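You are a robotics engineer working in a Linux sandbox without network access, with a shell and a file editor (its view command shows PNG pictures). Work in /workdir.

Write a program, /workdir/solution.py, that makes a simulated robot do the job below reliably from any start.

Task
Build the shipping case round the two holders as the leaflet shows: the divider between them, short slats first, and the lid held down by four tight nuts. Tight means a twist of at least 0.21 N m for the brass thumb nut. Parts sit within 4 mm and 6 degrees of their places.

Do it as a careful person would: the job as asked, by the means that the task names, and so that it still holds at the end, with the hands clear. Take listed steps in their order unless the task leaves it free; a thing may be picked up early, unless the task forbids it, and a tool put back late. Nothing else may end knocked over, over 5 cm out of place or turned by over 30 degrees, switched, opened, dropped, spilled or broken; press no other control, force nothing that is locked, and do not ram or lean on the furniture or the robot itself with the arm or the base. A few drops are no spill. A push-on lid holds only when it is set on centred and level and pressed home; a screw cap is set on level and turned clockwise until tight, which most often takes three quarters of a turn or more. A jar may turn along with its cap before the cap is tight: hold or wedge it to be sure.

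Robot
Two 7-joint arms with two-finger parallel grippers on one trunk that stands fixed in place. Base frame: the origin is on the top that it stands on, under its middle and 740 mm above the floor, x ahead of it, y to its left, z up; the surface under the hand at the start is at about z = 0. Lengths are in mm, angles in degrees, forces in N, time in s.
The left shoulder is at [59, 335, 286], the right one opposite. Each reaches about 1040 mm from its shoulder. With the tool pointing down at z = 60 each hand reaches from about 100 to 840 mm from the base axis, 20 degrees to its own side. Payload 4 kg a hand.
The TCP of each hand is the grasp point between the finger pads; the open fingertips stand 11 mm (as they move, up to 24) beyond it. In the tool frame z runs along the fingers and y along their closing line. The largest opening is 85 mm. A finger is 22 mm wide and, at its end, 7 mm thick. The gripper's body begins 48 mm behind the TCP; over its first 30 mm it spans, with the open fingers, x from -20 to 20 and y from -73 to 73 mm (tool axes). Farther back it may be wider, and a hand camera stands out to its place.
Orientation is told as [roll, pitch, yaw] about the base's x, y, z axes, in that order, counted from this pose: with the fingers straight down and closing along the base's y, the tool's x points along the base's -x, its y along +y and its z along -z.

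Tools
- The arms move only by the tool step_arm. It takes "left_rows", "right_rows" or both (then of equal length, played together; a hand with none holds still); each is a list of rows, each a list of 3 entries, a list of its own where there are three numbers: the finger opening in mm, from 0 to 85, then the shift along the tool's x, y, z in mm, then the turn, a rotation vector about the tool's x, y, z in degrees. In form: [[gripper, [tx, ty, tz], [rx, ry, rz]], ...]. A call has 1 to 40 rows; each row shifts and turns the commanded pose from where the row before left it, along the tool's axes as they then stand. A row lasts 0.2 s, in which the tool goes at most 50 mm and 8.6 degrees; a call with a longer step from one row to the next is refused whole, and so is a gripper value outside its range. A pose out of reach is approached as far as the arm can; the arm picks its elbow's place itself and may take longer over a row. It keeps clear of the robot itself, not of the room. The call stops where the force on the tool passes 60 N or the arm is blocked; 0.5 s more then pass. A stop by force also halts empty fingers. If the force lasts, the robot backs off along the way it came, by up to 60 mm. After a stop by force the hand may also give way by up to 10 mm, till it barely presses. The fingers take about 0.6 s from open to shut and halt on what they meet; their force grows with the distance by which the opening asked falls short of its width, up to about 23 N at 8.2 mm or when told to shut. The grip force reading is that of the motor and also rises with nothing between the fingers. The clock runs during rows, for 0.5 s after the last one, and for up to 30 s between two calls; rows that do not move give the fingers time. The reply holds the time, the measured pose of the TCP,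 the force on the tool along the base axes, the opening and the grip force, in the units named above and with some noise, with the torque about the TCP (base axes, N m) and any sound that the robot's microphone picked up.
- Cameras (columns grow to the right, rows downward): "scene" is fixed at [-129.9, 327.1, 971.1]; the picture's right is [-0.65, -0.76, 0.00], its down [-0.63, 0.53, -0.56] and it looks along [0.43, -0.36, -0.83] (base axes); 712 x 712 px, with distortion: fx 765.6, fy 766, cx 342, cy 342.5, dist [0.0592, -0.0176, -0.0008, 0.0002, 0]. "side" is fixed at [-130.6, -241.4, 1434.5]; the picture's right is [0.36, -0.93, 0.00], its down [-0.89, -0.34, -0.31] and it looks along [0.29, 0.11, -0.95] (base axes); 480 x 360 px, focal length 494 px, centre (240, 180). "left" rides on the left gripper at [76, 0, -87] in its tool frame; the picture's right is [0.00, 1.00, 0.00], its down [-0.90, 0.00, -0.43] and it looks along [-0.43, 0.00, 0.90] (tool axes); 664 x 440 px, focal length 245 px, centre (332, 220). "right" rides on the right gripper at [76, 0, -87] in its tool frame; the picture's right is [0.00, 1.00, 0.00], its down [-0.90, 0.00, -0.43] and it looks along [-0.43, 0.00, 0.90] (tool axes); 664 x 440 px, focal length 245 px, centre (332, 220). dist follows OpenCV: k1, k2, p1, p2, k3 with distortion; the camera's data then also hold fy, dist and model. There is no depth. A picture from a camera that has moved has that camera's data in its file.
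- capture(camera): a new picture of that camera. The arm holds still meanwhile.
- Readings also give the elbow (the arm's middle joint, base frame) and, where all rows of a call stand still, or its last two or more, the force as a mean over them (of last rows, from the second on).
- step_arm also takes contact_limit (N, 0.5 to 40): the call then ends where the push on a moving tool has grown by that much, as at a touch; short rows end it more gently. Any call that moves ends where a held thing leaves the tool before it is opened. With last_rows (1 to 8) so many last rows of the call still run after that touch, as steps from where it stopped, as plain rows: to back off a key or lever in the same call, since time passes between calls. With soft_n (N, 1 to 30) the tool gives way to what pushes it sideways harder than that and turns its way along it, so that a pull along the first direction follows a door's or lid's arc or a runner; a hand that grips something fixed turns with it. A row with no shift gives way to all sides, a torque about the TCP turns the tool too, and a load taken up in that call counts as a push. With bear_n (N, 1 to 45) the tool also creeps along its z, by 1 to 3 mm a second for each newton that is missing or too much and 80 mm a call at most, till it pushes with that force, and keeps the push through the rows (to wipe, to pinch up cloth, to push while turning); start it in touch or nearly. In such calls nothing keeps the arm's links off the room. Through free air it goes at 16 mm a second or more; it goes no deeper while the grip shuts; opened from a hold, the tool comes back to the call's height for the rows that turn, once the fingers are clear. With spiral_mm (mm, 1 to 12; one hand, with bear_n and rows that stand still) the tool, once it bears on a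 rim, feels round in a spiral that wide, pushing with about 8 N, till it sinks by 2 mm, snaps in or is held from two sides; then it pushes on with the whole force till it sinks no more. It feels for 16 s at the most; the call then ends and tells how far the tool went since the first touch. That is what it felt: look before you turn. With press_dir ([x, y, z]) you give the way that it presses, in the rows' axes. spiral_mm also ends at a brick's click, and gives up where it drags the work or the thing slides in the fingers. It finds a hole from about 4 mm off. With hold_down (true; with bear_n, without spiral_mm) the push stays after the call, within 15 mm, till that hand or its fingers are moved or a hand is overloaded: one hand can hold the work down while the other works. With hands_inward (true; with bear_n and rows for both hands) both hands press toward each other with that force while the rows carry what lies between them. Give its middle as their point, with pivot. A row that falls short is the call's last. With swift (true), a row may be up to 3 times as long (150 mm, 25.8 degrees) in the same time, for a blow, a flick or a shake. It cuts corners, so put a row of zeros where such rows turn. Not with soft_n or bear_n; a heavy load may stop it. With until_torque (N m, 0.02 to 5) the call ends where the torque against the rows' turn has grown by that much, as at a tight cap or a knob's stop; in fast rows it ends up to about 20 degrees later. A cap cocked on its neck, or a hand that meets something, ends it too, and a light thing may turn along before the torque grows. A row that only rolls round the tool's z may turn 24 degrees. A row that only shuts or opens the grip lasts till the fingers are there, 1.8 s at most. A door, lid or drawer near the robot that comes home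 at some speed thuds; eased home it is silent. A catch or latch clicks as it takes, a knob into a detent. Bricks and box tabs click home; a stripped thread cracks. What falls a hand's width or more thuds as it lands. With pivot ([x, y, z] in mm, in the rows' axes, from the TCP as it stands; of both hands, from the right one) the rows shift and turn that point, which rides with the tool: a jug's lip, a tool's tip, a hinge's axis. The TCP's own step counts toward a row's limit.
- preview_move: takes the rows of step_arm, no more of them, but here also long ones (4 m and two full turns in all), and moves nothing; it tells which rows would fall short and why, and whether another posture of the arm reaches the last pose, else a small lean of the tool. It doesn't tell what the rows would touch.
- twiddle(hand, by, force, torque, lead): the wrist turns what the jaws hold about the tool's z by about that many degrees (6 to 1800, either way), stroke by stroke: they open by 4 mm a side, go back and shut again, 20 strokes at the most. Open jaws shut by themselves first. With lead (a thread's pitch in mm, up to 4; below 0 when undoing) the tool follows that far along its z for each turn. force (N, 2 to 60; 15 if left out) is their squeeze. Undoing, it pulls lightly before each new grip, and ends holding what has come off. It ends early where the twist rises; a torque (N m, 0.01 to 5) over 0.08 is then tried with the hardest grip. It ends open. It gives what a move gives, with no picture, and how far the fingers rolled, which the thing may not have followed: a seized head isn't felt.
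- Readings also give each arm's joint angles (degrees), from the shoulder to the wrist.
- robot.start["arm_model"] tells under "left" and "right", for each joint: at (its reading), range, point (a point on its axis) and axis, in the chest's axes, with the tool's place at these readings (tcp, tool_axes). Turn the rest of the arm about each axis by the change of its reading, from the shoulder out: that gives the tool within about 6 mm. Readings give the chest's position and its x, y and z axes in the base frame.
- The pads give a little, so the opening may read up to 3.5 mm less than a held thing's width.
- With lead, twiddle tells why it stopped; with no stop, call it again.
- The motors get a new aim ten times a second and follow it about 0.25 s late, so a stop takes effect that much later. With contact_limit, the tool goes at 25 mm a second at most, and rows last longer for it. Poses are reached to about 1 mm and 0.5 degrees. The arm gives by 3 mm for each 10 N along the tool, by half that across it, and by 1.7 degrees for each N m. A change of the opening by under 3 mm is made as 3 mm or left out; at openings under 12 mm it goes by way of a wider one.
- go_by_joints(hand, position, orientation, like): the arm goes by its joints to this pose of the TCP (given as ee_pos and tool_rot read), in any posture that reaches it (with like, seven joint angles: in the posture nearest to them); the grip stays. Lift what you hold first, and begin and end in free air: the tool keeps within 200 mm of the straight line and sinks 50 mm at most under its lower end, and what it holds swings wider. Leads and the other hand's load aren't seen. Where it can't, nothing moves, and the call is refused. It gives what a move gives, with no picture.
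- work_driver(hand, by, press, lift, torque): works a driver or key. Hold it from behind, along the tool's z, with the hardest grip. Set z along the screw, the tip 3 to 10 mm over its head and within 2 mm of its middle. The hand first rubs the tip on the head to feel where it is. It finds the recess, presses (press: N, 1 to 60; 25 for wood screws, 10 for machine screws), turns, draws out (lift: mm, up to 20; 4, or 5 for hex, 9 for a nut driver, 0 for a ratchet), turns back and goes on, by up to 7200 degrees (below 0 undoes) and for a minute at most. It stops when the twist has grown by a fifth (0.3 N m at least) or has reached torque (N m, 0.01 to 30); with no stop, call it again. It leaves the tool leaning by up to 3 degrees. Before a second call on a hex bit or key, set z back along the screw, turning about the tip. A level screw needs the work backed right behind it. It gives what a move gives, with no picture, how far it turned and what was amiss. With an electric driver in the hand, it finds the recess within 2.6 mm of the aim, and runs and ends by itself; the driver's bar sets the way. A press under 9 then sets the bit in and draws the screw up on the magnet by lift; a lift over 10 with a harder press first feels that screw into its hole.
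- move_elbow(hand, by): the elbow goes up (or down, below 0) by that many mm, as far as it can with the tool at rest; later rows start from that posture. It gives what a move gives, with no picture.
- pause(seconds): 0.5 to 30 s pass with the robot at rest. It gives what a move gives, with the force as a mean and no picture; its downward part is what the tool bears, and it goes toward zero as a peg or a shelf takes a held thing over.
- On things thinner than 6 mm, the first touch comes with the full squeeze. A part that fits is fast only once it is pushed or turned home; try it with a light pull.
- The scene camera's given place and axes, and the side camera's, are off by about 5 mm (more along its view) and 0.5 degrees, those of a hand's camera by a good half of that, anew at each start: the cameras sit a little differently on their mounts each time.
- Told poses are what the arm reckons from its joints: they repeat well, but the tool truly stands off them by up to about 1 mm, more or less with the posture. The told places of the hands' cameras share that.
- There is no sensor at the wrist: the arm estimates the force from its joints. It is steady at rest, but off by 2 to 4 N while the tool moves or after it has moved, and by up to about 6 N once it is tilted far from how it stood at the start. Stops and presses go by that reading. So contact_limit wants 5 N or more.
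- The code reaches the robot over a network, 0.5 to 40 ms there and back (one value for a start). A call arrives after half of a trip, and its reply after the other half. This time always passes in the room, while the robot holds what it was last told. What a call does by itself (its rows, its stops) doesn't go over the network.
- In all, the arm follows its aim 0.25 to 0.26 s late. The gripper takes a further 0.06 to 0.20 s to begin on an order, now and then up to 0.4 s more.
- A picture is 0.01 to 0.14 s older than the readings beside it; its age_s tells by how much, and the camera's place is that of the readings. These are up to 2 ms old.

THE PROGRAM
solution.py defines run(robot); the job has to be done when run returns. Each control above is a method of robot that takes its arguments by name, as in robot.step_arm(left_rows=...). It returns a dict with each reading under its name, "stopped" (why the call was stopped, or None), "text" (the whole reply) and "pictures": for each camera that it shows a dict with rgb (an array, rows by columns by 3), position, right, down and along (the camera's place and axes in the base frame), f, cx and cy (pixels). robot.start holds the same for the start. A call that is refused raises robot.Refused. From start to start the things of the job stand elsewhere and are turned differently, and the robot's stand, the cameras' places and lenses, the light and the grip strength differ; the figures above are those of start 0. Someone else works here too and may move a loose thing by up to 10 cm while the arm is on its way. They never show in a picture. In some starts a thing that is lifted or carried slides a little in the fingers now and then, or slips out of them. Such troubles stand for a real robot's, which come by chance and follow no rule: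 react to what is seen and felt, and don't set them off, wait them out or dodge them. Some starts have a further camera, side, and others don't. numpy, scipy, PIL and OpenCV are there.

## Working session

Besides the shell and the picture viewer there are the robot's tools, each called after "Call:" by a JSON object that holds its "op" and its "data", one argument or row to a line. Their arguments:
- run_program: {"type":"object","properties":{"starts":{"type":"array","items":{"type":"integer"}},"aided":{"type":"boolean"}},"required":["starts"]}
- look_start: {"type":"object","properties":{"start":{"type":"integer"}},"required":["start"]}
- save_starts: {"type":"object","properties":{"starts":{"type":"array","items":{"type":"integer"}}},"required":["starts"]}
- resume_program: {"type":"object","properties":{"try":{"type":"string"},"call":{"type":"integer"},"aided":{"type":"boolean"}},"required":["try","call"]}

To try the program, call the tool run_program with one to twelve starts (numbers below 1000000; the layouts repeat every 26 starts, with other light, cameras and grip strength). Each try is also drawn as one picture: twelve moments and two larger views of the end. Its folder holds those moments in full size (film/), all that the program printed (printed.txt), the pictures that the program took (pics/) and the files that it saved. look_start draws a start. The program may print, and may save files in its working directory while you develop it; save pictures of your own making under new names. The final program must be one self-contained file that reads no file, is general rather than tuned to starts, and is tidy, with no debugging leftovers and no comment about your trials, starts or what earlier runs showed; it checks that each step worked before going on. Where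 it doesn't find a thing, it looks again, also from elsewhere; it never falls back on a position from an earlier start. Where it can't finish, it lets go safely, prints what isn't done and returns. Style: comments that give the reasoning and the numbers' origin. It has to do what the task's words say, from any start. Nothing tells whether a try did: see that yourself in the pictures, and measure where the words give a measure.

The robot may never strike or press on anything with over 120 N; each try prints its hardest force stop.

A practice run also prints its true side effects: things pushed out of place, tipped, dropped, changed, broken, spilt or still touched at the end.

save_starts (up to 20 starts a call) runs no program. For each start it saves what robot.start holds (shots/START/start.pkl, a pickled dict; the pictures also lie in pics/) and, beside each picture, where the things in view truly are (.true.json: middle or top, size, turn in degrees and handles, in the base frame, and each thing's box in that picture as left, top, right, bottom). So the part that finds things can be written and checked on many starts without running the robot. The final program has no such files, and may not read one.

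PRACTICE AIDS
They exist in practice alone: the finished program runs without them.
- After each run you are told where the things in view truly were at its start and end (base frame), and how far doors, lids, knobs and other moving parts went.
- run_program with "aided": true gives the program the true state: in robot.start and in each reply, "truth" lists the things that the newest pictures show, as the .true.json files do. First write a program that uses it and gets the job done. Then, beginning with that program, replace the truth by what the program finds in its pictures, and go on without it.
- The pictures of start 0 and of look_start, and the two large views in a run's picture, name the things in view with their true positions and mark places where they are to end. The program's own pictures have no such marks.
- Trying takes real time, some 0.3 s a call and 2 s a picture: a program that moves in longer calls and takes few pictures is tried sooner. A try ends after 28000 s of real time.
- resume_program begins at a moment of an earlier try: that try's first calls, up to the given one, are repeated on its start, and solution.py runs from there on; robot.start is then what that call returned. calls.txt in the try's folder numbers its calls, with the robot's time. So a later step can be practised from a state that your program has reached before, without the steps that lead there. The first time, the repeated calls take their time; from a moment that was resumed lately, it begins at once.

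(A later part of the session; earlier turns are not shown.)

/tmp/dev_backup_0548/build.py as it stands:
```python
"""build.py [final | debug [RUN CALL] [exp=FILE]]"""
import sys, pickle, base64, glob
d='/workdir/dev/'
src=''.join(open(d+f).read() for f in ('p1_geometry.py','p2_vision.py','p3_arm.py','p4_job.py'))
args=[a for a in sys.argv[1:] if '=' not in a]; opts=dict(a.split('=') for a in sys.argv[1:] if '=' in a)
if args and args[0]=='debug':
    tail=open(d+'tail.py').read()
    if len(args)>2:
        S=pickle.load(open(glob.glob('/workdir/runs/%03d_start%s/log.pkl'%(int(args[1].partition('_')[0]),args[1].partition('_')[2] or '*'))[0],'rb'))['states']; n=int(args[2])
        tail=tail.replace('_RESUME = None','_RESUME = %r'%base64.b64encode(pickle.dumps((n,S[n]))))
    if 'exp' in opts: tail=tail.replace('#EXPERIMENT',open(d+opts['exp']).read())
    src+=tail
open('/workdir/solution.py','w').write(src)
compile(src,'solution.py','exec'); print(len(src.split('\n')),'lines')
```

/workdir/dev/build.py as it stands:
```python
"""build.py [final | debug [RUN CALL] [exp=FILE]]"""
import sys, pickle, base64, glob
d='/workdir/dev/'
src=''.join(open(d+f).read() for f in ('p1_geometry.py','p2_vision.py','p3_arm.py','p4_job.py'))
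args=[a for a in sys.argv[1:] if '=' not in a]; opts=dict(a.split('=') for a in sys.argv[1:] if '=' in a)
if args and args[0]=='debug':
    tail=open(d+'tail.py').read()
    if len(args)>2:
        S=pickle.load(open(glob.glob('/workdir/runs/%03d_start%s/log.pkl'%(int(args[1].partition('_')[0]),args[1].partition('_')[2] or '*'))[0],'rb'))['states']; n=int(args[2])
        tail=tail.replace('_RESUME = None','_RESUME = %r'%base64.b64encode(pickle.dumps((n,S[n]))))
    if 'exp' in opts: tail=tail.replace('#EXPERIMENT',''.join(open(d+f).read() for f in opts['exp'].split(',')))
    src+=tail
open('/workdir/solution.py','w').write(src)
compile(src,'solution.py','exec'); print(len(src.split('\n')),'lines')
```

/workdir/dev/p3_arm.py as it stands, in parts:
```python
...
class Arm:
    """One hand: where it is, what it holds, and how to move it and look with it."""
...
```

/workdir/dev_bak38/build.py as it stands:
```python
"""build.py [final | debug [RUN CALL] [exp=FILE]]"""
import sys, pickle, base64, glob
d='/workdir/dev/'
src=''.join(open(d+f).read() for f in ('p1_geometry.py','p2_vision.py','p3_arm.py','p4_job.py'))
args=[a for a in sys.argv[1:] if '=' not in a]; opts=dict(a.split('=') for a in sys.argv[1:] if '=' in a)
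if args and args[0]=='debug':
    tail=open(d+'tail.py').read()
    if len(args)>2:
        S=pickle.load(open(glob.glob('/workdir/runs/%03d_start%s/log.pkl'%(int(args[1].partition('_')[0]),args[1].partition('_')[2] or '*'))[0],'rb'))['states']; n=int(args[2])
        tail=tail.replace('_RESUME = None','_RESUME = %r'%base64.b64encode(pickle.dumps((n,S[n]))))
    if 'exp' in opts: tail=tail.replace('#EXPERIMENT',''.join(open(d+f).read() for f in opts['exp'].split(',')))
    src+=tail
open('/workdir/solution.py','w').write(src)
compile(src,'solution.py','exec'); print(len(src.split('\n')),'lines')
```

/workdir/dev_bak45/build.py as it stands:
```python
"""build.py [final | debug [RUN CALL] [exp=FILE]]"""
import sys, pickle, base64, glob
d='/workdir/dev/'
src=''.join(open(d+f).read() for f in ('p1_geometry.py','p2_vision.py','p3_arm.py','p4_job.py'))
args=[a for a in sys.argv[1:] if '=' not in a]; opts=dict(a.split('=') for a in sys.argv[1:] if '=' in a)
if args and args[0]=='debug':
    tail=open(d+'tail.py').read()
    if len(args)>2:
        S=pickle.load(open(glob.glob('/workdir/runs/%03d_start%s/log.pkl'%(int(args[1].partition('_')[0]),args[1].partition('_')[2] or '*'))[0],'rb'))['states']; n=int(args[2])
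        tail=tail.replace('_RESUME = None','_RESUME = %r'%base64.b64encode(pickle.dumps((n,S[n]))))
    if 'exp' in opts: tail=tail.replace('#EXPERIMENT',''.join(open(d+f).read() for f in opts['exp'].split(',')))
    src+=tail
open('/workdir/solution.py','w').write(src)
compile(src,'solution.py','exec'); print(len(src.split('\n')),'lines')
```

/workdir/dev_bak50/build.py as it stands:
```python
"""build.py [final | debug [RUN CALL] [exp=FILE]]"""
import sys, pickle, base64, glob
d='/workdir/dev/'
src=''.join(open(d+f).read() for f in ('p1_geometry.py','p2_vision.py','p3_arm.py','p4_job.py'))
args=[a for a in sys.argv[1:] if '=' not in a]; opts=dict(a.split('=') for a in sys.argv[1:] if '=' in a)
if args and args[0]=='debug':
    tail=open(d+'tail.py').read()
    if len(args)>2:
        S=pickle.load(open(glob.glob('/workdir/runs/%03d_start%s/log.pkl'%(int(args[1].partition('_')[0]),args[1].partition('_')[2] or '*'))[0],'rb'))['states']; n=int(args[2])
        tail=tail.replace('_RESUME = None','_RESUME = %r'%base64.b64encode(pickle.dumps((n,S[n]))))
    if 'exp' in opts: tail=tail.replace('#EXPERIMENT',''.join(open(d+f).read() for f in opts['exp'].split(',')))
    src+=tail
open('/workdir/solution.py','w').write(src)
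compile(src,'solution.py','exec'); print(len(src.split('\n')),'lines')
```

Call:
{"op": "resume_program", "data": {
  "try": "046_start142",
  "call": 916
}}

```text
start 142: the program crashed; ended at 1305 s after 0 calls; force stops 0; side effects: none; picture: runs/051_start142/film.png
truly, at the start (base frame, mm): case floor middle [401.0, 7.0, 99.0], turned -91.0 degrees; short slat middle [185.0, -190.0, 14.0], turned 9.0 degrees; short slat middle [229.0, -254.0, 14.0], turned 1.0 degrees; long slat middle [252.0, 178.0, 14.0], turned 4.0 degrees; long slat middle [300.0, 224.0, 14.0], turned 0.0 degrees; short slat middle [229.0, -295.0, 14.0], turned 5.0 degrees; short slat middle [236.0, -350.0, 14.0], turned -6.0 degrees; long slat middle [276.0, 275.0, 14.0], turned -1.0 degrees; long slat middle [297.0, 325.0, 14.0], turned -2.0 degrees; short slat middle [252.0, -391.0, 14.0], turned 0.0 degrees; short slat middle [281.0, -433.0, 14.0], turned 0.0 degrees; long slat middle [300.0, 371.0, 14.0], turned 0.0 degrees; long slat middle [399.0, 478.0, 14.0], turned 13.0 degrees; waxed holder middle [417.0, -217.0, 79.0], turned -107.0 degrees; waxed holder middle [407.0, -340.0, 79.0], turned -102.0 degrees; card divider middle [473.0, 238.0, 76.0], turned -91.0 degrees
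truly, at the end (base frame, mm): case floor middle [401.0, 9.0, 99.0], turned -92.0 degrees; short slat middle [403.0, 112.0, 25.0], turned 179.0 degrees; short slat middle [398.0, -95.0, 25.0], turned -1.0 degrees; long slat middle [338.0, 11.0, 52.0], turned 89.0 degrees; long slat middle [463.0, 7.0, 106.0], turned 88.0 degrees; short slat middle [403.0, 111.0, 79.0], turned 178.0 degrees; short slat middle [398.0, -95.0, 79.0], turned -1.0 degrees; long slat middle [462.0, 7.0, 52.0], turned 89.0 degrees; long slat middle [463.0, 7.0, 160.0], turned 88.0 degrees; short slat middle [403.0, 112.0, 133.0], turned 178.0 degrees; short slat middle [399.0, -94.0, 133.0], turned -1.0 degrees; long slat middle [339.0, 11.0, 160.0], turned 88.0 degrees; long slat middle [340.0, 11.0, 106.0], turned 88.0 degrees; waxed holder middle [402.0, 54.0, 91.0], turned -91.0 degrees; waxed holder middle [400.0, -38.0, 91.0], turned -91.0 degrees; card divider middle [403.0, 8.0, 82.0], turned -2.0 degrees
Traceback (most recent call last):
  File "solution.py", line 2061, in run
    proxy = _Proxy(robot, 0); job = Job(proxy)
                                    ~~~^^^^^^^
  File "solution.py", line 1185, in __init__
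    self.arms = [Arm(robot, "right"), Arm(robot, "left")]
                 ~~~^^^^^^^^^^^^^^^^
  File "solution.py", line 845, in __init__
    self.holder = inverse(self.tool) @ camera_pose(start["pictures"][name])
                                                   ~~~~~~~~~~~~~~~~~^^^^^^
KeyError: 'right'
Traceback (most recent call last):
  File "solution.py", line 2068, in run
    print("end: real %.0f s, robot %.0f s, %d calls, %d steps left" % (time.time() - _T0, proxy.t, proxy.n, len(job.steps)))
                                                                                                                ^^^^^^^^^
AttributeError: 'NoneType' object has no attribute 'steps'
```

```bash
cd /workdir && cat > dev/pics0.py <<'EOF'
# practice only: a resumed start has no pictures
_ainit = Arm.__init__
def _ainit2(self, robot, name):
    if name not in robot.start["pictures"]: robot.start["pictures"][name] = robot._r.capture(camera=name)["pictures"][name]
    _ainit(self, robot, name)
Arm.__init__ = _ainit2
EOF
python3 dev/build.py debug exp=pics0.py,e15.py
```

```text
2075 lines
```

Call:
{"op": "resume_program", "data": {
  "try": "046_start142",
  "call": 916
}}

```text
start 142: the program ran to its end; ended at 1851 s after 335 calls; force stops 0; side effects: none; picture: runs/052_start142/film.png
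truly, at the start (base frame, mm): case floor middle [401.0, 7.0, 99.0], turned -91.0 degrees; short slat middle [185.0, -190.0, 14.0], turned 9.0 degrees; short slat middle [229.0, -254.0, 14.0], turned 1.0 degrees; long slat middle [252.0, 178.0, 14.0], turned 4.0 degrees; long slat middle [300.0, 224.0, 14.0], turned 0.0 degrees; short slat middle [229.0, -295.0, 14.0], turned 5.0 degrees; short slat middle [236.0, -350.0, 14.0], turned -6.0 degrees; long slat middle [276.0, 275.0, 14.0], turned -1.0 degrees; long slat middle [297.0, 325.0, 14.0], turned -2.0 degrees; short slat middle [252.0, -391.0, 14.0], turned 0.0 degrees; short slat middle [281.0, -433.0, 14.0], turned 0.0 degrees; long slat middle [300.0, 371.0, 14.0], turned 0.0 degrees; long slat middle [399.0, 478.0, 14.0], turned 13.0 degrees; waxed holder middle [417.0, -217.0, 79.0], turned -107.0 degrees; waxed holder middle [407.0, -340.0, 79.0], turned -102.0 degrees; card divider middle [473.0, 238.0, 76.0], turned -91.0 degrees
truly, at the end (base frame, mm): case floor middle [401.0, 6.0, 99.0], turned -93.0 degrees; short slat middle [406.0, 109.0, 25.0], turned 177.0 degrees; short slat middle [397.0, -97.0, 25.0], turned -3.0 degrees; long slat middle [339.0, 10.0, 52.0], turned 87.0 degrees; long slat middle [463.0, 3.0, 106.0], turned 87.0 degrees; short slat middle [405.0, 108.0, 79.0], turned 177.0 degrees; short slat middle [397.0, -97.0, 79.0], turned -2.0 degrees; long slat middle [463.0, 3.0, 52.0], turned 87.0 degrees; long slat middle [464.0, 3.0, 160.0], turned 87.0 degrees; short slat middle [406.0, 109.0, 133.0], turned 177.0 degrees; short slat middle [397.0, -97.0, 133.0], turned -3.0 degrees; long slat middle [340.0, 10.0, 160.0], turned 87.0 degrees; long slat middle [341.0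, 10.0, 106.0], turned 87.0 degrees; waxed holder middle [400.0, -41.0, 91.0], turned -92.0 degrees; case lid middle [401.0, 7.0, 189.0], turned -93.0 degrees; brass thumb nut middle [344.0, 112.0, 189.0], turned -155.0 degrees
Looking again: the nut isn't where it was.
A nut stands fast at 0.55 N m, -0.5 mm from its seat.
A nut stands fast at 0.60 N m, -0.7 mm from its seat.
A nut stands fast at 0.69 N m, -0.7 mm from its seat.
A nut stands fast at 0.76 N m, -0.3 mm from its seat.
The case is built and its four nuts are tight.
end: real 687 s, robot 1851 s, 333 calls, 0 steps left
```

```bash
cd /workdir && cut -c1-220 runs/052_start142/log.txt | sed -n 1,130p; python3 tmp/strokes.py 'runs/052_start142/log.txt' | tail -20
```

```text
#1 t1306.0 r1.3 step_arm left {'left_rows': 1} [400.0, 237.6, 203.8] [-0.2, -0.1, 40.2] F [0.3, 1.6, 1.6] M [-0.5, -0.02, -0.01] w 10.0 g0 q [-38, 40, -85, 111, 43, 71, 78]  
#2 t1307.5 r0.7 step_arm left {'left_rows': 1} [399.9, 237.3, 241.5] [-0.2, -0.1, 40.2] F [0.9, 1.4, 2.6] M [-0.16, 0.0, -0.14] w 10.0 g0 q [-40, 38, -89, 107, 40, 76, 81]  
== call 2 real 9s: survey, 2 steps left, next nut
#3 t1310.8 r1.6 step_arm left {'left_rows': 13} [390.6, 478.6, 269.6] [-0.1, 24.9, 9.9] F [1.5, -1.0, -0.1] M [-0.11, -0.01, -0.23] w 85.2 g0 q [-58, 56, -88, 81, 42, 114, 143]  
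#6 t1314.2 r1.1 step_arm left {'left_rows': 9} [492.0, 408.5, 320.8] [0.0, 15.2, 70.3] F [0.2, -0.3, 0.8] M [-0.27, -0.21, -0.12] w 85.2 g0 q [-54, 42, -73, 73, 24, 94, 96]  
#9 t1318.5 r1.7 step_arm left {'left_rows': 14} [410.5, 438.2, 289.5] [-0.5, 0.0, 149.8] F [1.5, 1.4, 2.0] M [-0.46, 0.22, -0.15] w 85.2 g0 q [-59, 16, -54, 98, 14, 72, 33]  
#12 t1321.3 r0.9 step_arm left {'left_rows': 6} [401.5, 257.9, 260.9] [0.0, 10.1, 130.2] F [1.2, 0.9, 0.2] M [-0.34, 0.12, -0.16] w 85.2 g0 q [-52, 11, -66, 112, 5, 56, 35]  
#15 t1326.5 r2.2 step_arm left {'left_rows': 18} [321.7, 178.5, 268.8] [-0.1, 19.8, 60.0] F [1.3, 1.0, 0.3] M [-0.43, 0.0, 0.05] w 85.2 g0 q [-51, 34, -93, 110, 16, 68, 73]  
#18 t1330.7 r1.7 step_arm left {'left_rows': 13} [470.8, 137.9, 329.8] [0.0, 20.1, -0.1] F [1.3, 1.9, 1.1] M [-0.55, -0.04, -0.1] w 85.2 g0 q [-6, 52, -79, 56, 36, 114, 124]  
#21 t1333.6 r1.0 step_arm left {'left_rows': 7} [310.4, 285.2, 309.3] [0.1, -0.4, -26.1] F [0.4, 0.2, 0.6] M [-0.06, -0.12, -0.13] w 85.2 g0 q [-61, 41, -119, 111, 35, 91, 141]  
#24 t1339.0 r2.2 step_arm left {'left_rows': 18} [316.4, 195.3, 309.4] [0.2, -0.1, 33.7] F [0.6, 0.0, 1.1] M [-0.23, 0.13, 0.1] w 85.2 g0 q [-50, 21, -100, 106, 22, 78, 91]  
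#27 t1343.8 r1.9 step_arm left {'left_rows': 16} [396.4, 155.5, 310.2] [-0.2, 0.3, 94.2] F [1.2, 0.5, 1.4] M [-0.25, 0.13, -0.14] w 85.2 g0 q [-17, 19, -60, 93, 16, 77, 41]  
#30 t1347.8 r1.6 step_arm left {'left_rows': 12} [472.6, 205.9, 310.9] [0.0, 0.1, 153.9] F [-0.2, -1.4, 0.4] M [-0.05, -0.18, -0.09] w 85.2 g0 q [-11, 22, -41, 84, 14, 79, -4]  
#33 t1351.4 r1.3 step_arm left {'left_rows': 10} [465.9, 295.5, 310.0] [-0.3, -0.1, -146.0] F [1.2, 1.0, 3.3] M [-0.4, 0.08, 0.02] w 85.2 g0 q [-15, 16, -26, 89, 8, 77, -46]  
#36 t1355.8 r1.7 step_arm left {'left_rows': 14} [383.6, 335.5, 310.3] [0.4, -0.1, -86.0] F [2.1, 1.3, 1.9] M [-0.35, 0.15, -0.07] w 85.2 g0 q [-14, 3, -14, 103, 1, 74, -94]  
   case (400.1 10.2 -1.6 | 0.3 0.1 -1.6) s0.63
   detect nut 2.7s 1(441.5 141.4 3.0 | -2.3 41.0 -93.5)s0.64
== call 38 real 45s: put_in, 2 steps left, next nut
   plan 0.3s cost 14.3 left nut1 ASTRAY (441.5 141.4 3.0 | -2.3 41.0 -93.5) tool (442.7 151.7 29.2 | 2.6 48.9 90.0) w26 o46   
#39 t1368.4 r5.8 step_arm left {'left_rows': 26} [443.6, 152.0, 234.2] [2.3, 48.8, 89.9] F [0.1, -1.5, 2.1] M [0.21, -0.25, 0.18] w 46.4 g0 q [-52, 52, -76, 109, 2, 45, 78]  
   fit0 nut1  [41] (441.2 140.5 3.7 | -2.5 41.3 -93.9) moved [0.2, -0.3, 1.2, 0.0, 0.3, -0.3] s0.73
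#42 t1371.1 r1.0 step_arm left {'left_rows': 5} [443.5, 150.3, 71.5] [2.7, 48.9, 89.6] F [0.9, -0.9, 0.1] M [-0.2, -0.32, -0.08] w 46.4 g0 q [-45, 68, -61, 114, 13, 28, 85]  
   fit1 nut1  [44] (441.3 140.9 4.9 | -2.2 40.6 -93.2) moved [-1.1, 0.1, 0.7, -0.1, -0.7, 0.5] s0.77
   fit2 nut1  [41, 44] (441.3 140.8 5.3 | -2.0 40.7 -92.9) moved [-0.2, 0.0, 0.3, -0.1, 0.0, 0.2] s0.71
#45 t1374.7 r1.4 step_arm left {'left_rows': 10, 'contact_limit': 8} [442.6, 151.1, 31.5] [2.8, 48.9, 90.2] F [0.5, 0.1, 1.3] M [-0.03, -0.31, 0.15] w 46.4 g0 q [-44, 73, -57, 114, 16, 24, 86]  
   fit3 nut1  [47, 44] (441.3 140.7 5.3 | -2.1 39.3 -92.7) moved [0.0, -0.1, 0.0, -0.2, -1.4, 0.1] s0.75
#48 t1377.3 r1.4 step_arm left {'left_rows': 1} [442.7, 151.2, 31.7] [2.9, 49.3, 90.8] F [0.3, -0.9, 1.5] M [-0.25, -0.26, 0.06] w 26.0 g35 q [-44, 73, -57, 114, 16, 23, 86]  
#49 t1385.9 r15.1 step_arm left {'left_rows': 40, 'contact_limit': 16} [440.7, 151.2, 224.6] [2.4, 49.3, 90.1] F [0.6, 0.4, -0.1] M [-0.25, -0.17, 0.1] w 25.6 g35 q [-52, 53, -76, 110, 4, 43, 77]  
#50 t1387.4 r1.4 step_arm left {'left_rows': 5, 'contact_limit': 16} [440.1, 151.0, 247.0] [2.4, 49.3, 90.0] F [0.3, -1.4, 0.1] M [0.1, -0.22, -0.15] w 25.6 g35 q [-53, 52, -78, 109, 2, 46, 76]  
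#51 t1396.2 r8.7 step_arm left {'left_rows': 40} [395.2, 485.2, 247.1] [-0.2, -1.4, -89.8] F [0.1, 0.6, 1.9] M [-0.18, 0.08, -0.04] w 25.6 g35 q [-28, 13, -2, 104, -1, 64, -64]  
#52 t1397.3 r0.9 step_arm left {'left_rows': 2} [369.4, 472.8, 247.5] [-0.1, -1.4, -89.8] F [1.9, -0.2, 1.0] M [-0.24, 0.26, 0.02] w 25.6 g35 q [-28, 9, -2, 108, -1, 63, -64]  
#53 t1405.8 r8.0 step_arm left {'left_rows': 40, 'contact_limit': 8} [369.1, 472.7, 50.0] [-0.2, -1.4, -89.8] F [0.9, 0.3, 1.2] M [-0.22, 0.17, -0.03] w 25.6 g34 q [-28, 31, -3, 125, 1, 25, -65]  
#54 t1407.6 r1.6 step_arm left {'left_rows': 5, 'contact_limit': 8} [368.4, 472.6, 31.1] [-0.2, -1.5, -89.8] F [0.1, -0.7, 2.1] M [0.02, 0.14, -0.08] w 25.6 g35 q [-28, 34, -2, 126, 0, 21, -65] stopped in row 5 (left han
#55 t1408.5 r0.6 step_arm left {'left_rows': 1} [368.5, 472.6, 31.1] [-0.2, -1.5, -89.8] F [0.7, -0.5, 1.2] M [0.02, 0.14, -0.07] w 35.2 g0 q [-28, 34, -2, 126, 0, 21, -65]  
#56 t1410.2 r0.9 step_arm left {'left_rows': 6} [368.2, 472.2, 240.6] [-0.1, -1.4, -89.8] F [0.4, 1.4, 1.0] M [-0.41, -0.03, -0.2] w 35.2 g0 q [-28, 9, -2, 109, -1, 62, -64]  
== call 56 real 96s: survey, 2 steps left, next nut
#57 t1418.0 r3.9 step_arm left {'left_rows': 36} [391.9, 478.5, 270.3] [0.3, 25.0, 9.9] F [1.1, 1.1, 0.5] M [-0.37, -0.01, 0.04] w 85.2 g0 q [-55, 44, -67, 81, 31, 105, 157]  
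#60 t1421.4 r1.3 step_arm left {'left_rows': 9} [491.0, 407.9, 319.8] [-0.3, 15.3, 69.9] F [0.4, -0.1, 0.8] M [-0.19, 0.03, 0.12] w 85.2 g0 q [-49, 34, -55, 74, 13, 90, 107]  
#63 t1425.8 r1.6 step_arm left {'left_rows': 14} [409.9, 438.2, 290.3] [-0.1, -0.1, 150.2] F [0.1, 2.0, 2.0] M [-0.46, -0.1, -0.09] w 85.2 g0 q [-45, 12, -34, 98, 7, 72, 40]  
#66 t1428.5 r0.9 step_arm left {'left_rows': 6} [400.9, 258.4, 260.4] [-0.1, 10.0, 129.9] F [0.6, 2.1, 1.8] M [-0.33, -0.05, -0.14] w 85.2 g0 q [-34, 6, -43, 112, -3, 56, 43]  
#69 t1433.7 r1.9 step_arm left {'left_rows': 18} [320.7, 177.7, 268.7] [-0.1, 19.8, 60.2] F [0.9, -0.5, 2.1] M [-0.07, -0.13, -0.09] w 85.2 g0 q [-51, 23, -81, 111, 3, 66, 89]  
#72 t1437.8 r1.5 step_arm left {'left_rows': 13} [470.6, 138.4, 330.9] [0.0, 20.2, -0.4] F [0.6, 1.0, 0.8] M [-0.37, -0.14, -0.09] w 85.2 g0 q [-5, 49, -71, 56, 30, 112, 129]  
   case (401.5 3.9 -1.5 | -0.3 -0.1 -2.4) s0.67
   detect nut 0.2s 2(368.1 470.0 -0.5 | -0.0 -0.0 -0.0)s0.78
   plan 0.4s cost 3.6 left nut2  (368.1 470.0 -0.5 | -0.0 -0.0 -0.0) tool (356.4 479.8 23.0 | -0.0 60.0 140.0) w26 o46   
#75 t1448.8 r4.2 step_arm left {'left_rows': 33} [356.8, 478.1, 231.0] [-0.2, 60.0, 139.7] F [0.4, -0.4, 2.9] M [-0.08, 0.08, -0.17] w 46.4 g0 q [-120, 52, -73, 124, -17, 42, 107]  
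   fit4 nut2  [77] (368.7 469.1 -0.1 | 0.0 0.0 -0.0) moved [0.6, -0.9, -0.1, 0.0, 0.0, 0.0] s0.96
#78 t1451.5 r0.8 step_arm left {'left_rows': 5} [357.8, 477.5, 65.0] [-0.1, 60.3, 140.1] F [1.7, 0.5, 2.8] M [-0.05, 0.27, -0.09] w 46.4 g0 q [-112, 74, -54, 126, -4, 24, 118]  
   fit5 nut2  [80] (368.4 469.2 -0.2 | 0.0 0.0 -0.0) moved [-0.3, 0.1, -0.2, 0.0, 0.0, -0.0] s0.79
   fit6 nut2  [77, 80] (368.5 469.2 -0.4 | 0.0 0.0 0.0) moved [0.1, -0.0, -0.4, 0.0, 0.0, 0.0] s0.88
#81 t1455.0 r1.2 step_arm left {'left_rows': 10, 'contact_limit': 8} [356.5, 479.0, 22.6] [-0.1, 60.3, 139.7] F [1.1, 0.1, 2.8] M [-0.07, 0.17, 0.02] w 46.4 g0 q [-110, 80, -50, 124, -1, 23, 120]  
   fit7 nut2  [83, 80] (369.0 469.1 -0.6 | 0.0 0.0 0.0) moved [0.5, -0.0, -0.6, 0.0, 0.0, 0.0] s0.73
#84 t1457.2 r0.7 step_arm left {'left_rows': 1} [356.3, 479.1, 22.8] [-0.1, 60.2, 139.7] F [0.9, 0.0, 2.9] M [-0.08, 0.18, 0.03] w 26.4 g35 q [-110, 80, -50, 124, -1, 23, 120]  
#85 t1460.5 r3.2 step_arm left {'left_rows': 14} [356.6, 479.7, 240.4] [-0.1, 60.1, 139.7] F [1.5, -0.3, 0.9] M [-0.15, 0.06, 0.0] w 26.4 g35 q [-121, 51, -74, 123, -16, 44, 106]  
#86 t1469.5 r8.2 step_arm left {'left_rows': 40} [316.7, 577.6, 315.8] [-0.1, -16.4, -109.1] F [1.2, 0.6, 0.7] M [-0.25, -0.05, -0.1] w 26.4 g34 q [-65, 20, -22, 85, 0, 92, -28]  
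#87 t1472.2 r2.5 step_arm left {'left_rows': 11} [369.6, 483.9, 246.1] [-0.4, -30.0, -89.8] F [1.1, -0.2, 1.1] M [0.09, -0.16, 0.04] w 26.4 g35 q [-60, 25, -22, 96, -14, 80, -46]  
#88 t1480.7 r7.2 step_arm left {'left_rows': 40, 'contact_limit': 8} [370.2, 485.4, 49.4] [0.3, -29.7, -89.6] F [1.1, 0.6, 1.7] M [-0.15, -0.08, -0.05] w 26.4 g35 q [-58, 45, -19, 108, -11, 49, -40]  
#89 t1482.2 r1.2 step_arm left {'left_rows': 5, 'contact_limit': 8} [370.8, 486.1, 29.2] [0.3, -29.8, -89.7] F [0.5, -0.5, 4.8] M [-0.06, 0.05, -0.02] w 26.4 g35 q [-58, 48, -19, 108, -11, 47, -39]  
#90 t1483.1 r0.5 step_arm left {'left_rows': 1} [370.5, 485.7, 27.2] [0.5, -29.4, -89.8] F [0.8, -0.2, 2.0] M [0.0, -0.26, 0.05] w 35.2 g0 q [-58, 48, -19, 109, -11, 46, -39]  
#91 t1484.8 r0.7 step_arm left {'left_rows': 6} [370.5, 485.6, 243.9] [0.6, -29.2, -89.7] F [1.5, -0.6, 1.5] M [-0.1, -0.01, -0.11] w 35.2 g0 q [-60, 24, -21, 97, -14, 79, -46]  
   plan 0.8s cost 4.6 left nut1  (370.0 465.9 0.0 | 0.0 0.0 -90.0) tool (370.0 448.4 25.9 | 0.0 50.0 -90.0) w26 o46   
#92 t1489.1 r1.8 step_arm left {'left_rows': 15} [370.0, 449.3, 240.5] [-0.1, 49.6, -90.4] F [-0.4, 1.1, 1.9] M [-0.51, 0.16, -0.3] w 46.0 g0 q [13, 19, -10, 122, 51, 73, -143]  
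   fit8 nut1  [94] (371.0 470.4 -0.1 | -0.0 0.0 -89.8) moved [-4.5, 1.0, -0.1, -0.0, 0.0, 0.2] s0.52
#95 t1491.7 r0.8 step_arm left {'left_rows': 5} [370.0, 453.2, 66.9] [-0.2, 50.3, -90.2] F [0.5, 1.1, 1.6] M [-0.5, 0.29, -0.22] w 46.0 g0 q [17, 46, -5, 129, 67, 55, -175]  
   fit9 nut1  [97] (372.9 471.7 0.1 | -0.0 -0.0 -90.8) moved [-1.3, 1.9, 0.1, -0.0, -0.0, -1.1] s0.28
!! TROUBLE the nut isn't where it was
#98 t1494.4 r0.8 step_arm left {'left_rows': 5} [370.5, 453.6, 239.9] [-0.2, 50.1, -90.2] F [1.1, 1.2, 1.2] M [-0.33, 0.37, -0.02] w 46.0 g0 q [13, 19, -9, 122, 51, 73, -143]  
== call 98 real 155s: survey, 2 steps left, next nut
#99 t1503.0 r3.9 step_arm left {'left_rows': 40} [476.3, 448.2, 267.8] [-0.1, 0.0, 14.1] F [-0.1, 0.0, 2.4] M [-0.19, -0.02, 0.06] w 85.2 g0 q [-60, 46, -87, 89, 46, 88, 139]  
#100 t1504.8 r0.8 step_arm left {'left_rows': 6} [402.5, 445.3, 269.0] [0.0, 25.0, 10.3] F [1.1, 0.2, 1.3] M [-0.26, -0.08, -0.09] w 85.2 g0 q [-54, 52, -81, 81, 36, 109, 143]  
#103 t1508.3 r1.1 step_arm left {'left_rows': 9} [501.1, 376.0, 319.5] [-0.1, 15.0, 70.0] F [1.5, -0.3, 0.6] M [-0.15, 0.03, -0.08] w 85.2 g0 q [-49, 40, -69, 74, 22, 92, 95]  
#106 t1512.7 r1.6 step_arm left {'left_rows': 14} [421.2, 405.8, 290.1] [0.1, 0.1, 149.8] F [2.0, 0.1, 1.5] M [-0.02, 0.29, -0.28] w 85.2 g0 q [-51, 15, -49, 98, 12, 72, 30]  
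#109 t1515.3 r0.8 step_arm left {'left_rows': 5} [412.1, 225.9, 260.6] [-0.2, 9.9, 129.8] F [1.3, 1.8, 2.4] M [-0.36, 0.17, -0.04] w 85.2 g0 q [-40, 13, -60, 109, 7, 56, 28]  
#112 t1520.3 r1.8 step_arm left {'left_rows': 17} [331.8, 145.5, 269.4] [-0.1, 19.8, 60.2] F [0.5, -1.0, 0.8] M [0.05, -0.07, -0.12] w 85.2 g0 q [-43, 33, -88, 108, 15, 67, 70]  
#115 t1524.2 r1.3 step_arm left {'left_rows': 12} [481.6, 105.8, 330.5] [-0.3, 20.1, 0.0] F [0.3, 0.9, 0.6] M [-0.33, -0.07, -0.12] w 85.2 g0 q [0, 53, -76, 50, 36, 116, 125]  
   case (401.5 5.7 -2.3 | 0.1 -0.1 -2.6) s0.65
   detect nut 0.3s 1(372.2 469.3 -0.3 | 0.0 -0.0 -93.4)s0.64
== call 117 real 174s: survey, 2 steps left, next nut
#118 t1530.4 r2.2 step_arm left {'left_rows': 11} [420.5, 500.2, 300.1] [-0.1, -0.1, 39.8] F [2.1, 2.0, 2.5] M [-0.58, 0.23, -0.16] w 85.2 g0 q [-74, 34, -82, 91, 34, 84, 131]  
#119 t1532.4 r1.0 step_arm right {'right_rows': 7} [402.0, -493.9, 270.4] [0.2, 24.8, -9.9] F [0.4, -0.4, 1.3] M [0.09, -0.06, -0.07] w 85.2 g0 q [-43, 34, -37, 78, 19, 99, 175]  
#122 t1535.8 r1.1 step_arm right {'right_rows': 9} [502.0, -424.0, 319.7] [-0.3, 14.9, -70.0] F [-1.0, -0.6, -0.5] M [0.17, -0.12, 0.0] w 85.2 g0 q [-35, 29, -26, 71, 0, 91, 121]  
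#125 t1540.1 r1.6 step_arm right {'right_rows': 14} [421.6, -454.0, 289.6] [0.2, 0.4, -150.1] F [-0.1, 0.0, 0.6] M [0.05, -0.08, 0.0] w 85.2 g0 q [-25, 12, -7, 97, 1, 71, 48]  
#128 t1543.0 r0.9 step_arm right {'right_rows': 6} [411.6, -273.6, 259.5] [0.0, 9.7, -130.1] F [-0.1, -0.1, -0.4] M [0.15, 0.01, 0.12] w 85.2 g0 q [-14, 6, -18, 111, -6, 57, 49]  
#131 t1548.4 r2.0 step_arm right {'right_rows': 18} [331.0, -194.4, 269.9] [0.3, 20.1, -59.9] F [-0.2, 0.0, 0.0] M [0.1, 0.08, 0.12] w 85.2 g0 q [-29, 10, -41, 110, -14, 70, 113]  
#134 t1552.5 r1.5 step_arm right {'right_rows': 13} [482.3, -153.1, 329.5] [0.0, 20.3, -0.3] F [-0.1, -0.1, -1.2] M [0.01, 0.02, 0.02] w 85.2 g0 q [-1, 42, -47, 55, 17, 109, 142]  
   case (401.6 4.0 -0.8 | -0.1 0.0 -2.3) s0.73
   detect nut 0.0s
== call 136 real 192s: put_in, 2 steps left, next nut
   plan 0.7s cost 5.2 left nut1  (372.2 469.3 -0.3 | 0.0 -0.0 -93.4) tool (371.3 453.5 27.2 | -0.0 -40.0 86.6) w26 o46   
#137 t1559.3 r2.6 step_arm right {'right_rows': 11} [421.4, -501.1, 301.1] [0.0, -0.1, -39.8] F [-0.3, -0.7, 0.2] M [0.04, -0.11, 0.06] w 85.2 g0 q [-56, 17, -40, 91, 12, 75, 154]  
#138 t1562.7 r1.6 step_arm left {'left_rows': 14} [371.2, 453.0, 233.3] [0.0, -40.0, 86.6] F [1.6, 1.0, 1.2] M [-0.33, 0.17, -0.13] w 46.0 g0 q [-10, 15, -29, 123, 50, 68, 45]  
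   fit10 nut1  [140] (371.7 469.6 -0.2 | -0.0 0.0 -89.5) moved [-0.3, -0.6, -0.2, -0.0, 0.0, 3.9] s0.90
#141 t1565.4 r0.8 step_arm left {'left_rows': 5} [371.8, 454.2, 68.6] [0.0, -40.2, 90.1] F [0.9, 0.3, 3.0] M [-0.54, 0.24, -0.17] w 46.0 g0 q [-2, 41, -21, 130, 72, 56, 8]  
   fit11 nut1  [143] (372.6 470.3 -0.2 | -0.0 0.0 -91.3) moved [-0.6, 0.9, -0.2, -0.0, 0.0, -1.8] s0.68
   fit12 nut1  [140, 143] (371.8 469.6 -0.0 | 0.0 0.1 -89.2) moved [0.7, -0.8, -0.0, -0.0, 0.1, 2.1] s0.74
#144 t1569.0 r1.2 step_arm left {'left_rows': 10, 'contact_limit': 8} [371.9, 453.7, 27.3] [0.0, -40.2, 91.0] F [0.6, 0.5, 4.0] M [-0.46, -0.02, -0.09] w 46.0 g0 q [0, 48, -18, 129, 77, 54, 1]  
   fit13 nut1  [146, 143] (373.0 468.7 0.5 | 0.0 -0.0 -94.7) moved [0.9, 1.2, 0.5, 0.0, -0.0, -5.5] s0.60
#147 t1571.1 r0.7 step_arm left {'left_rows': 1} [371.9, 453.7, 27.7] [0.0, -40.2, 91.1] F [0.5, 0.4, 3.9] M [-0.44, -0.01, -0.05] w 26.0 g35 q [0, 48, -18, 129, 77, 54, 1]  
#148 t1574.4 r3.1 step_arm left {'left_rows': 14} [372.0, 454.6, 244.1] [-0.1, -40.1, 91.2] F [1.1, 1.7, 0.7] M [-0.45, 0.1, -0.07] w 26.0 g35 q [-10, 15, -27, 119, 48, 71, 45]  
#149 t1580.4 r5.8 step_arm left {'left_rows': 26} [419.6, 476.6, 241.4] [0.1, 49.7, 135.3] F [0.5, 0.3, 2.4] M [-0.04, 0.08, 0.05] w 26.0 g34 q [-94, 31, -50, 115, -34, 52, 116]  
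#150 t1589.0 r7.6 step_arm left {'left_rows': 40, 'contact_limit': 8} [419.3, 476.6, 45.0] [0.2, 49.8, 135.2] F [0.4, -0.4, 2.2] M [0.04, 0.17, 0.13] w 26.0 g35 q [-88, 61, -43, 121, -29, 24, 132]  
#151 t1590.5 r1.4 step_arm left {'left_rows': 5, 'contact_limit': 8} [419.6, 476.6, 25.6] [0.1, 50.0, 135.0] F [2.4, -0.8, 8.0] M [-0.09, -0.13, 0.14] w 26.0 g34 q [-88, 65, -42, 120, -28, 22, 133]  
#152 t1591.8 r0.8 step_arm left {'left_rows': 1} [419.5, 476.6, 25.6] [0.1, 50.1, 135.0] F [1.1, -0.7, 1.9] M [-0.01, -0.07, 0.11] w 34.8 g0 q [-88, 65, -42, 120, -28, 22, 133]  
#153 t1593.5 r0.7 step_arm left {'left_rows': 6} [419.8, 475.2, 238.4] [-0.1, 49.6, 135.1] F [-0.3, -1.4, 1.3] M [0.17, -0.15, 0.22] w 35.2 g0 q [-94, 32, -51, 115, -34, 51, 116]  
   plan 1.2s cost 0.6 left nut  (430.0 466.0 0.0 | 0.0 0.0 -45.0) tool (430.0 466.0 26.5 | 0.0 -0.0 75.0) w26 o46   
#154 t1598.3 r2.2 step_arm left {'left_rows': 15} [430.9, 466.3, 240.0] [0.0, -0.1, 74.8] F [1.6, 0.0, 1.5] M [-0.25, -0.14, -0.08] w 46.0 g0 q [-53, 21, -44, 100, 16, 65, 109]  
   fit14 nut  [156] (429.3 466.5 -0.1 | -0.0 -0.0 -45.0) moved [-0.9, -0.2, -0.1, -0.0, -0.0, -0.0] s0.98
#157 t1600.9 r0.7 step_arm left {'left_rows': 5} [429.0, 466.4, 68.7] [0.1, 0.1, 74.7] F [0.7, -0.7, 2.3] M [-0.09, 0.02, 0.1] w 46.0 g0 q [-43, 37, -32, 114, 31, 38, 96]  
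   fit15 nut  [159] (429.7 466.5 0.3 | 0.0 0.0 -45.0) moved [0.3, 0.3, 0.3, 0.0, 0.0, -0.0] s0.83
   fit16 nut  [156, 159] (429.6 466.4 0.4 | 0.0 -0.0 -45.0) moved [-0.0, -0.1, 0.4, 0.0, -0.0, -0.0] s0.89
#160 t1604.4 r1.2 step_arm left {'left_rows': 10, 'contact_limit': 8} [429.9, 466.0, 26.1] [0.1, 0.1, 75.3] F [1.2, 1.3, 1.6] M [-0.33, 0.13, -0.23] w 46.0 g0 q [-39, 42, -27, 116, 36, 31, 92]  
   fit17 nut  [162, 159] (429.6 466.4 0.6 | 0.0 0.0 -45.0) moved [0.1, -0.1, 0.6, 0.0, 0.0, 0.0] s0.90
#163 t1606.6 r0.8 step_arm left {'left_rows': 1} [430.2, 466.1, 26.5] [0.0, 0.1, 75.3] F [1.1, 1.6, 1.8] M [-0.24, 0.06, -0.13] w 27.6 g35 q [-39, 42, -27, 116, 36, 31, 92]  
#164 t1613.9 r7.3 step_arm left {'left_rows': 34} [401.3, 232.9, 243.1] [0.0, 0.1, 75.4] F [1.1, 1.4, -0.7] M [-0.32, -0.04, -0.18] w 27.6 g35 q [-18, 15, -42, 106, 11, 63, 77]  
== call 164 real 237s: insert, 2 steps left, next nut
   fit18 nut hand [166] (-0.1 -0.1 25.9 | -179.9 -0.1 -60.0) moved [0.1, 0.0, -0.0, -0.0, 0.0, 0.0] s0.94
   fit19 nut hand [166] (-0.0 -0.2 25.8 | -179.9 0.2 -60.0) moved [0.2, -0.0, 0.1, -0.0, -0.2, -0.0] s0.94
#167 t1619.4 r4.2 step_arm left {'left_rows': 19} [343.6, 10.1, 256.6] [0.1, 0.3, 77.5] F [1.4, 1.8, 1.0] M [-0.51, 0.12, 0.06] w 27.6 g35 q [19, 24, -42, 92, 17, 70, 38]  
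#170 t1621.7 r1.3 step_arm left {'left_rows': 4} [344.2, -40.3, 257.0] [-0.2, 0.3, 77.5] F [1.0, 0.9, 0.6] M [-0.35, 0.04, -0.01] w 27.6 g35 q [27, 29, -40, 85, 19, 73, 33]  
   fit22 case  [169, 172] (401.5 5.6 -0.9 | 0.1 0.1 -2.4) moved [-0.2, 1.4, -0.9, 0.1, 0.1, -0.0] s0.72
   fit23 case  [172] (401.4 5.6 -0.8 | 0.1 0.1 -2.4) moved [-0.1, -0.0, 0.1, 0.0, -0.0, -0.0] s0.72
   fit24 case  [169, 172] (401.5 5.5 -0.9 | 0.1 0.0 -2.3) moved [0.0, -0.2, -0.0, -0.0, -0.0, 0.0] s0.85
   fit25 case  [169, 172] (401.6 5.4 -1.0 | 0.1 0.0 -2.3) moved [-1.0, -0.2, -0.0, -0.0, -0.1, 0.0] s0.87
   fit26 case  [169, 172] (401.3 5.5 -0.9 | 0.1 0.1 -2.3) moved [1.0, -0.2, 0.1, -0.1, -0.0, 0.0] s0.85
   fit27 case  [169, 172] (401.5 5.6 -0.9 | 0.1 0.0 -2.3) moved [0.0, -1.2, 0.0, -0.0, -0.0, 0.0] s0.84
   fit28 case  [169, 172] (401.5 5.3 -0.9 | 0.0 0.0 -2.3) moved [-0.0, 0.8, -0.0, -0.1, -0.0, 0.0] s0.86
#173 t1625.4 r2.5 step_arm left {'left_rows': 10} [342.8, 110.8, 242.2] [0.1, -0.2, 78.0] F [1.0, 0.4, 1.1] M [-0.29, 0.07, -0.22] w 27.6 g35 q [4, 16, -42, 106, 12, 63, 52]  
   fit29 nut hand [175] (-0.1 -0.1 25.8 | -179.9 -0.1 -60.0) moved [-0.1, 0.0, 0.0, -0.0, -0.0, -0.0] s0.94
   fit30 nut hand [175] (0.2 -0.1 25.5 | -179.9 0.5 -60.0) moved [0.1, -0.2, 0.3, -0.0, -0.6, -0.0] s0.92
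   fit33 case  [169, 172, 175] (400.8 5.4 -1.0 | 0.0 0.3 -2.3) moved [-0.8, 0.0, -1.0, 0.0, 0.3, -0.0] s0.73
8
swing pct [200.5  202.75 205.9  206.95 207.79 208.  ]
drift pct [0.95276926 1.20415946 1.23750001 1.27639733 1.30751518 1.31529464]
left q7 start [-88.   -84.15 -72.   -35.75 -34.  ] end [ -1.   -0.3 135.5 138.3 139. ]Traceback (most recent call last):
  File "/workdir/tmp/strokes.py", line 16, in <module>
    print(h,'q7 start',np.percentile([p['q'][6] for p,c in rows if c['h']==h],[0,5,50,95,100]),'end',np.percentile([c['q'][6] for p,c in rows if c['h']==h],[0,5,50,95,100]))
                       ~~~~~~~~~~~~~^^^^^^^^^^^^^^^^^^^^^^^^^^^^^^^^^^^^^^^^^^^^^^^^^^^^^^^^^^
    return _quantile_unchecked(
        a, q, axis, out, overwrite_input, method, keepdims, weights)
    return _ureduce(a,
                    func=_quantile_ureduce_func,
    ...<5 lines>...
                    overwrite_input=overwrite_input,
                    method=method)
    r = func(a, **kwargs)
    result = _quantile(arr,
                       quantiles=q,
    ...<2 lines>...
                       out=out,
                       weights=wgt)
    slices_having_nans = np.isnan(arr[-1, ...])
                                  ~~~^^^^^^^^^
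IndexError: index -1 is out of bounds for axis 0 with size 0
```

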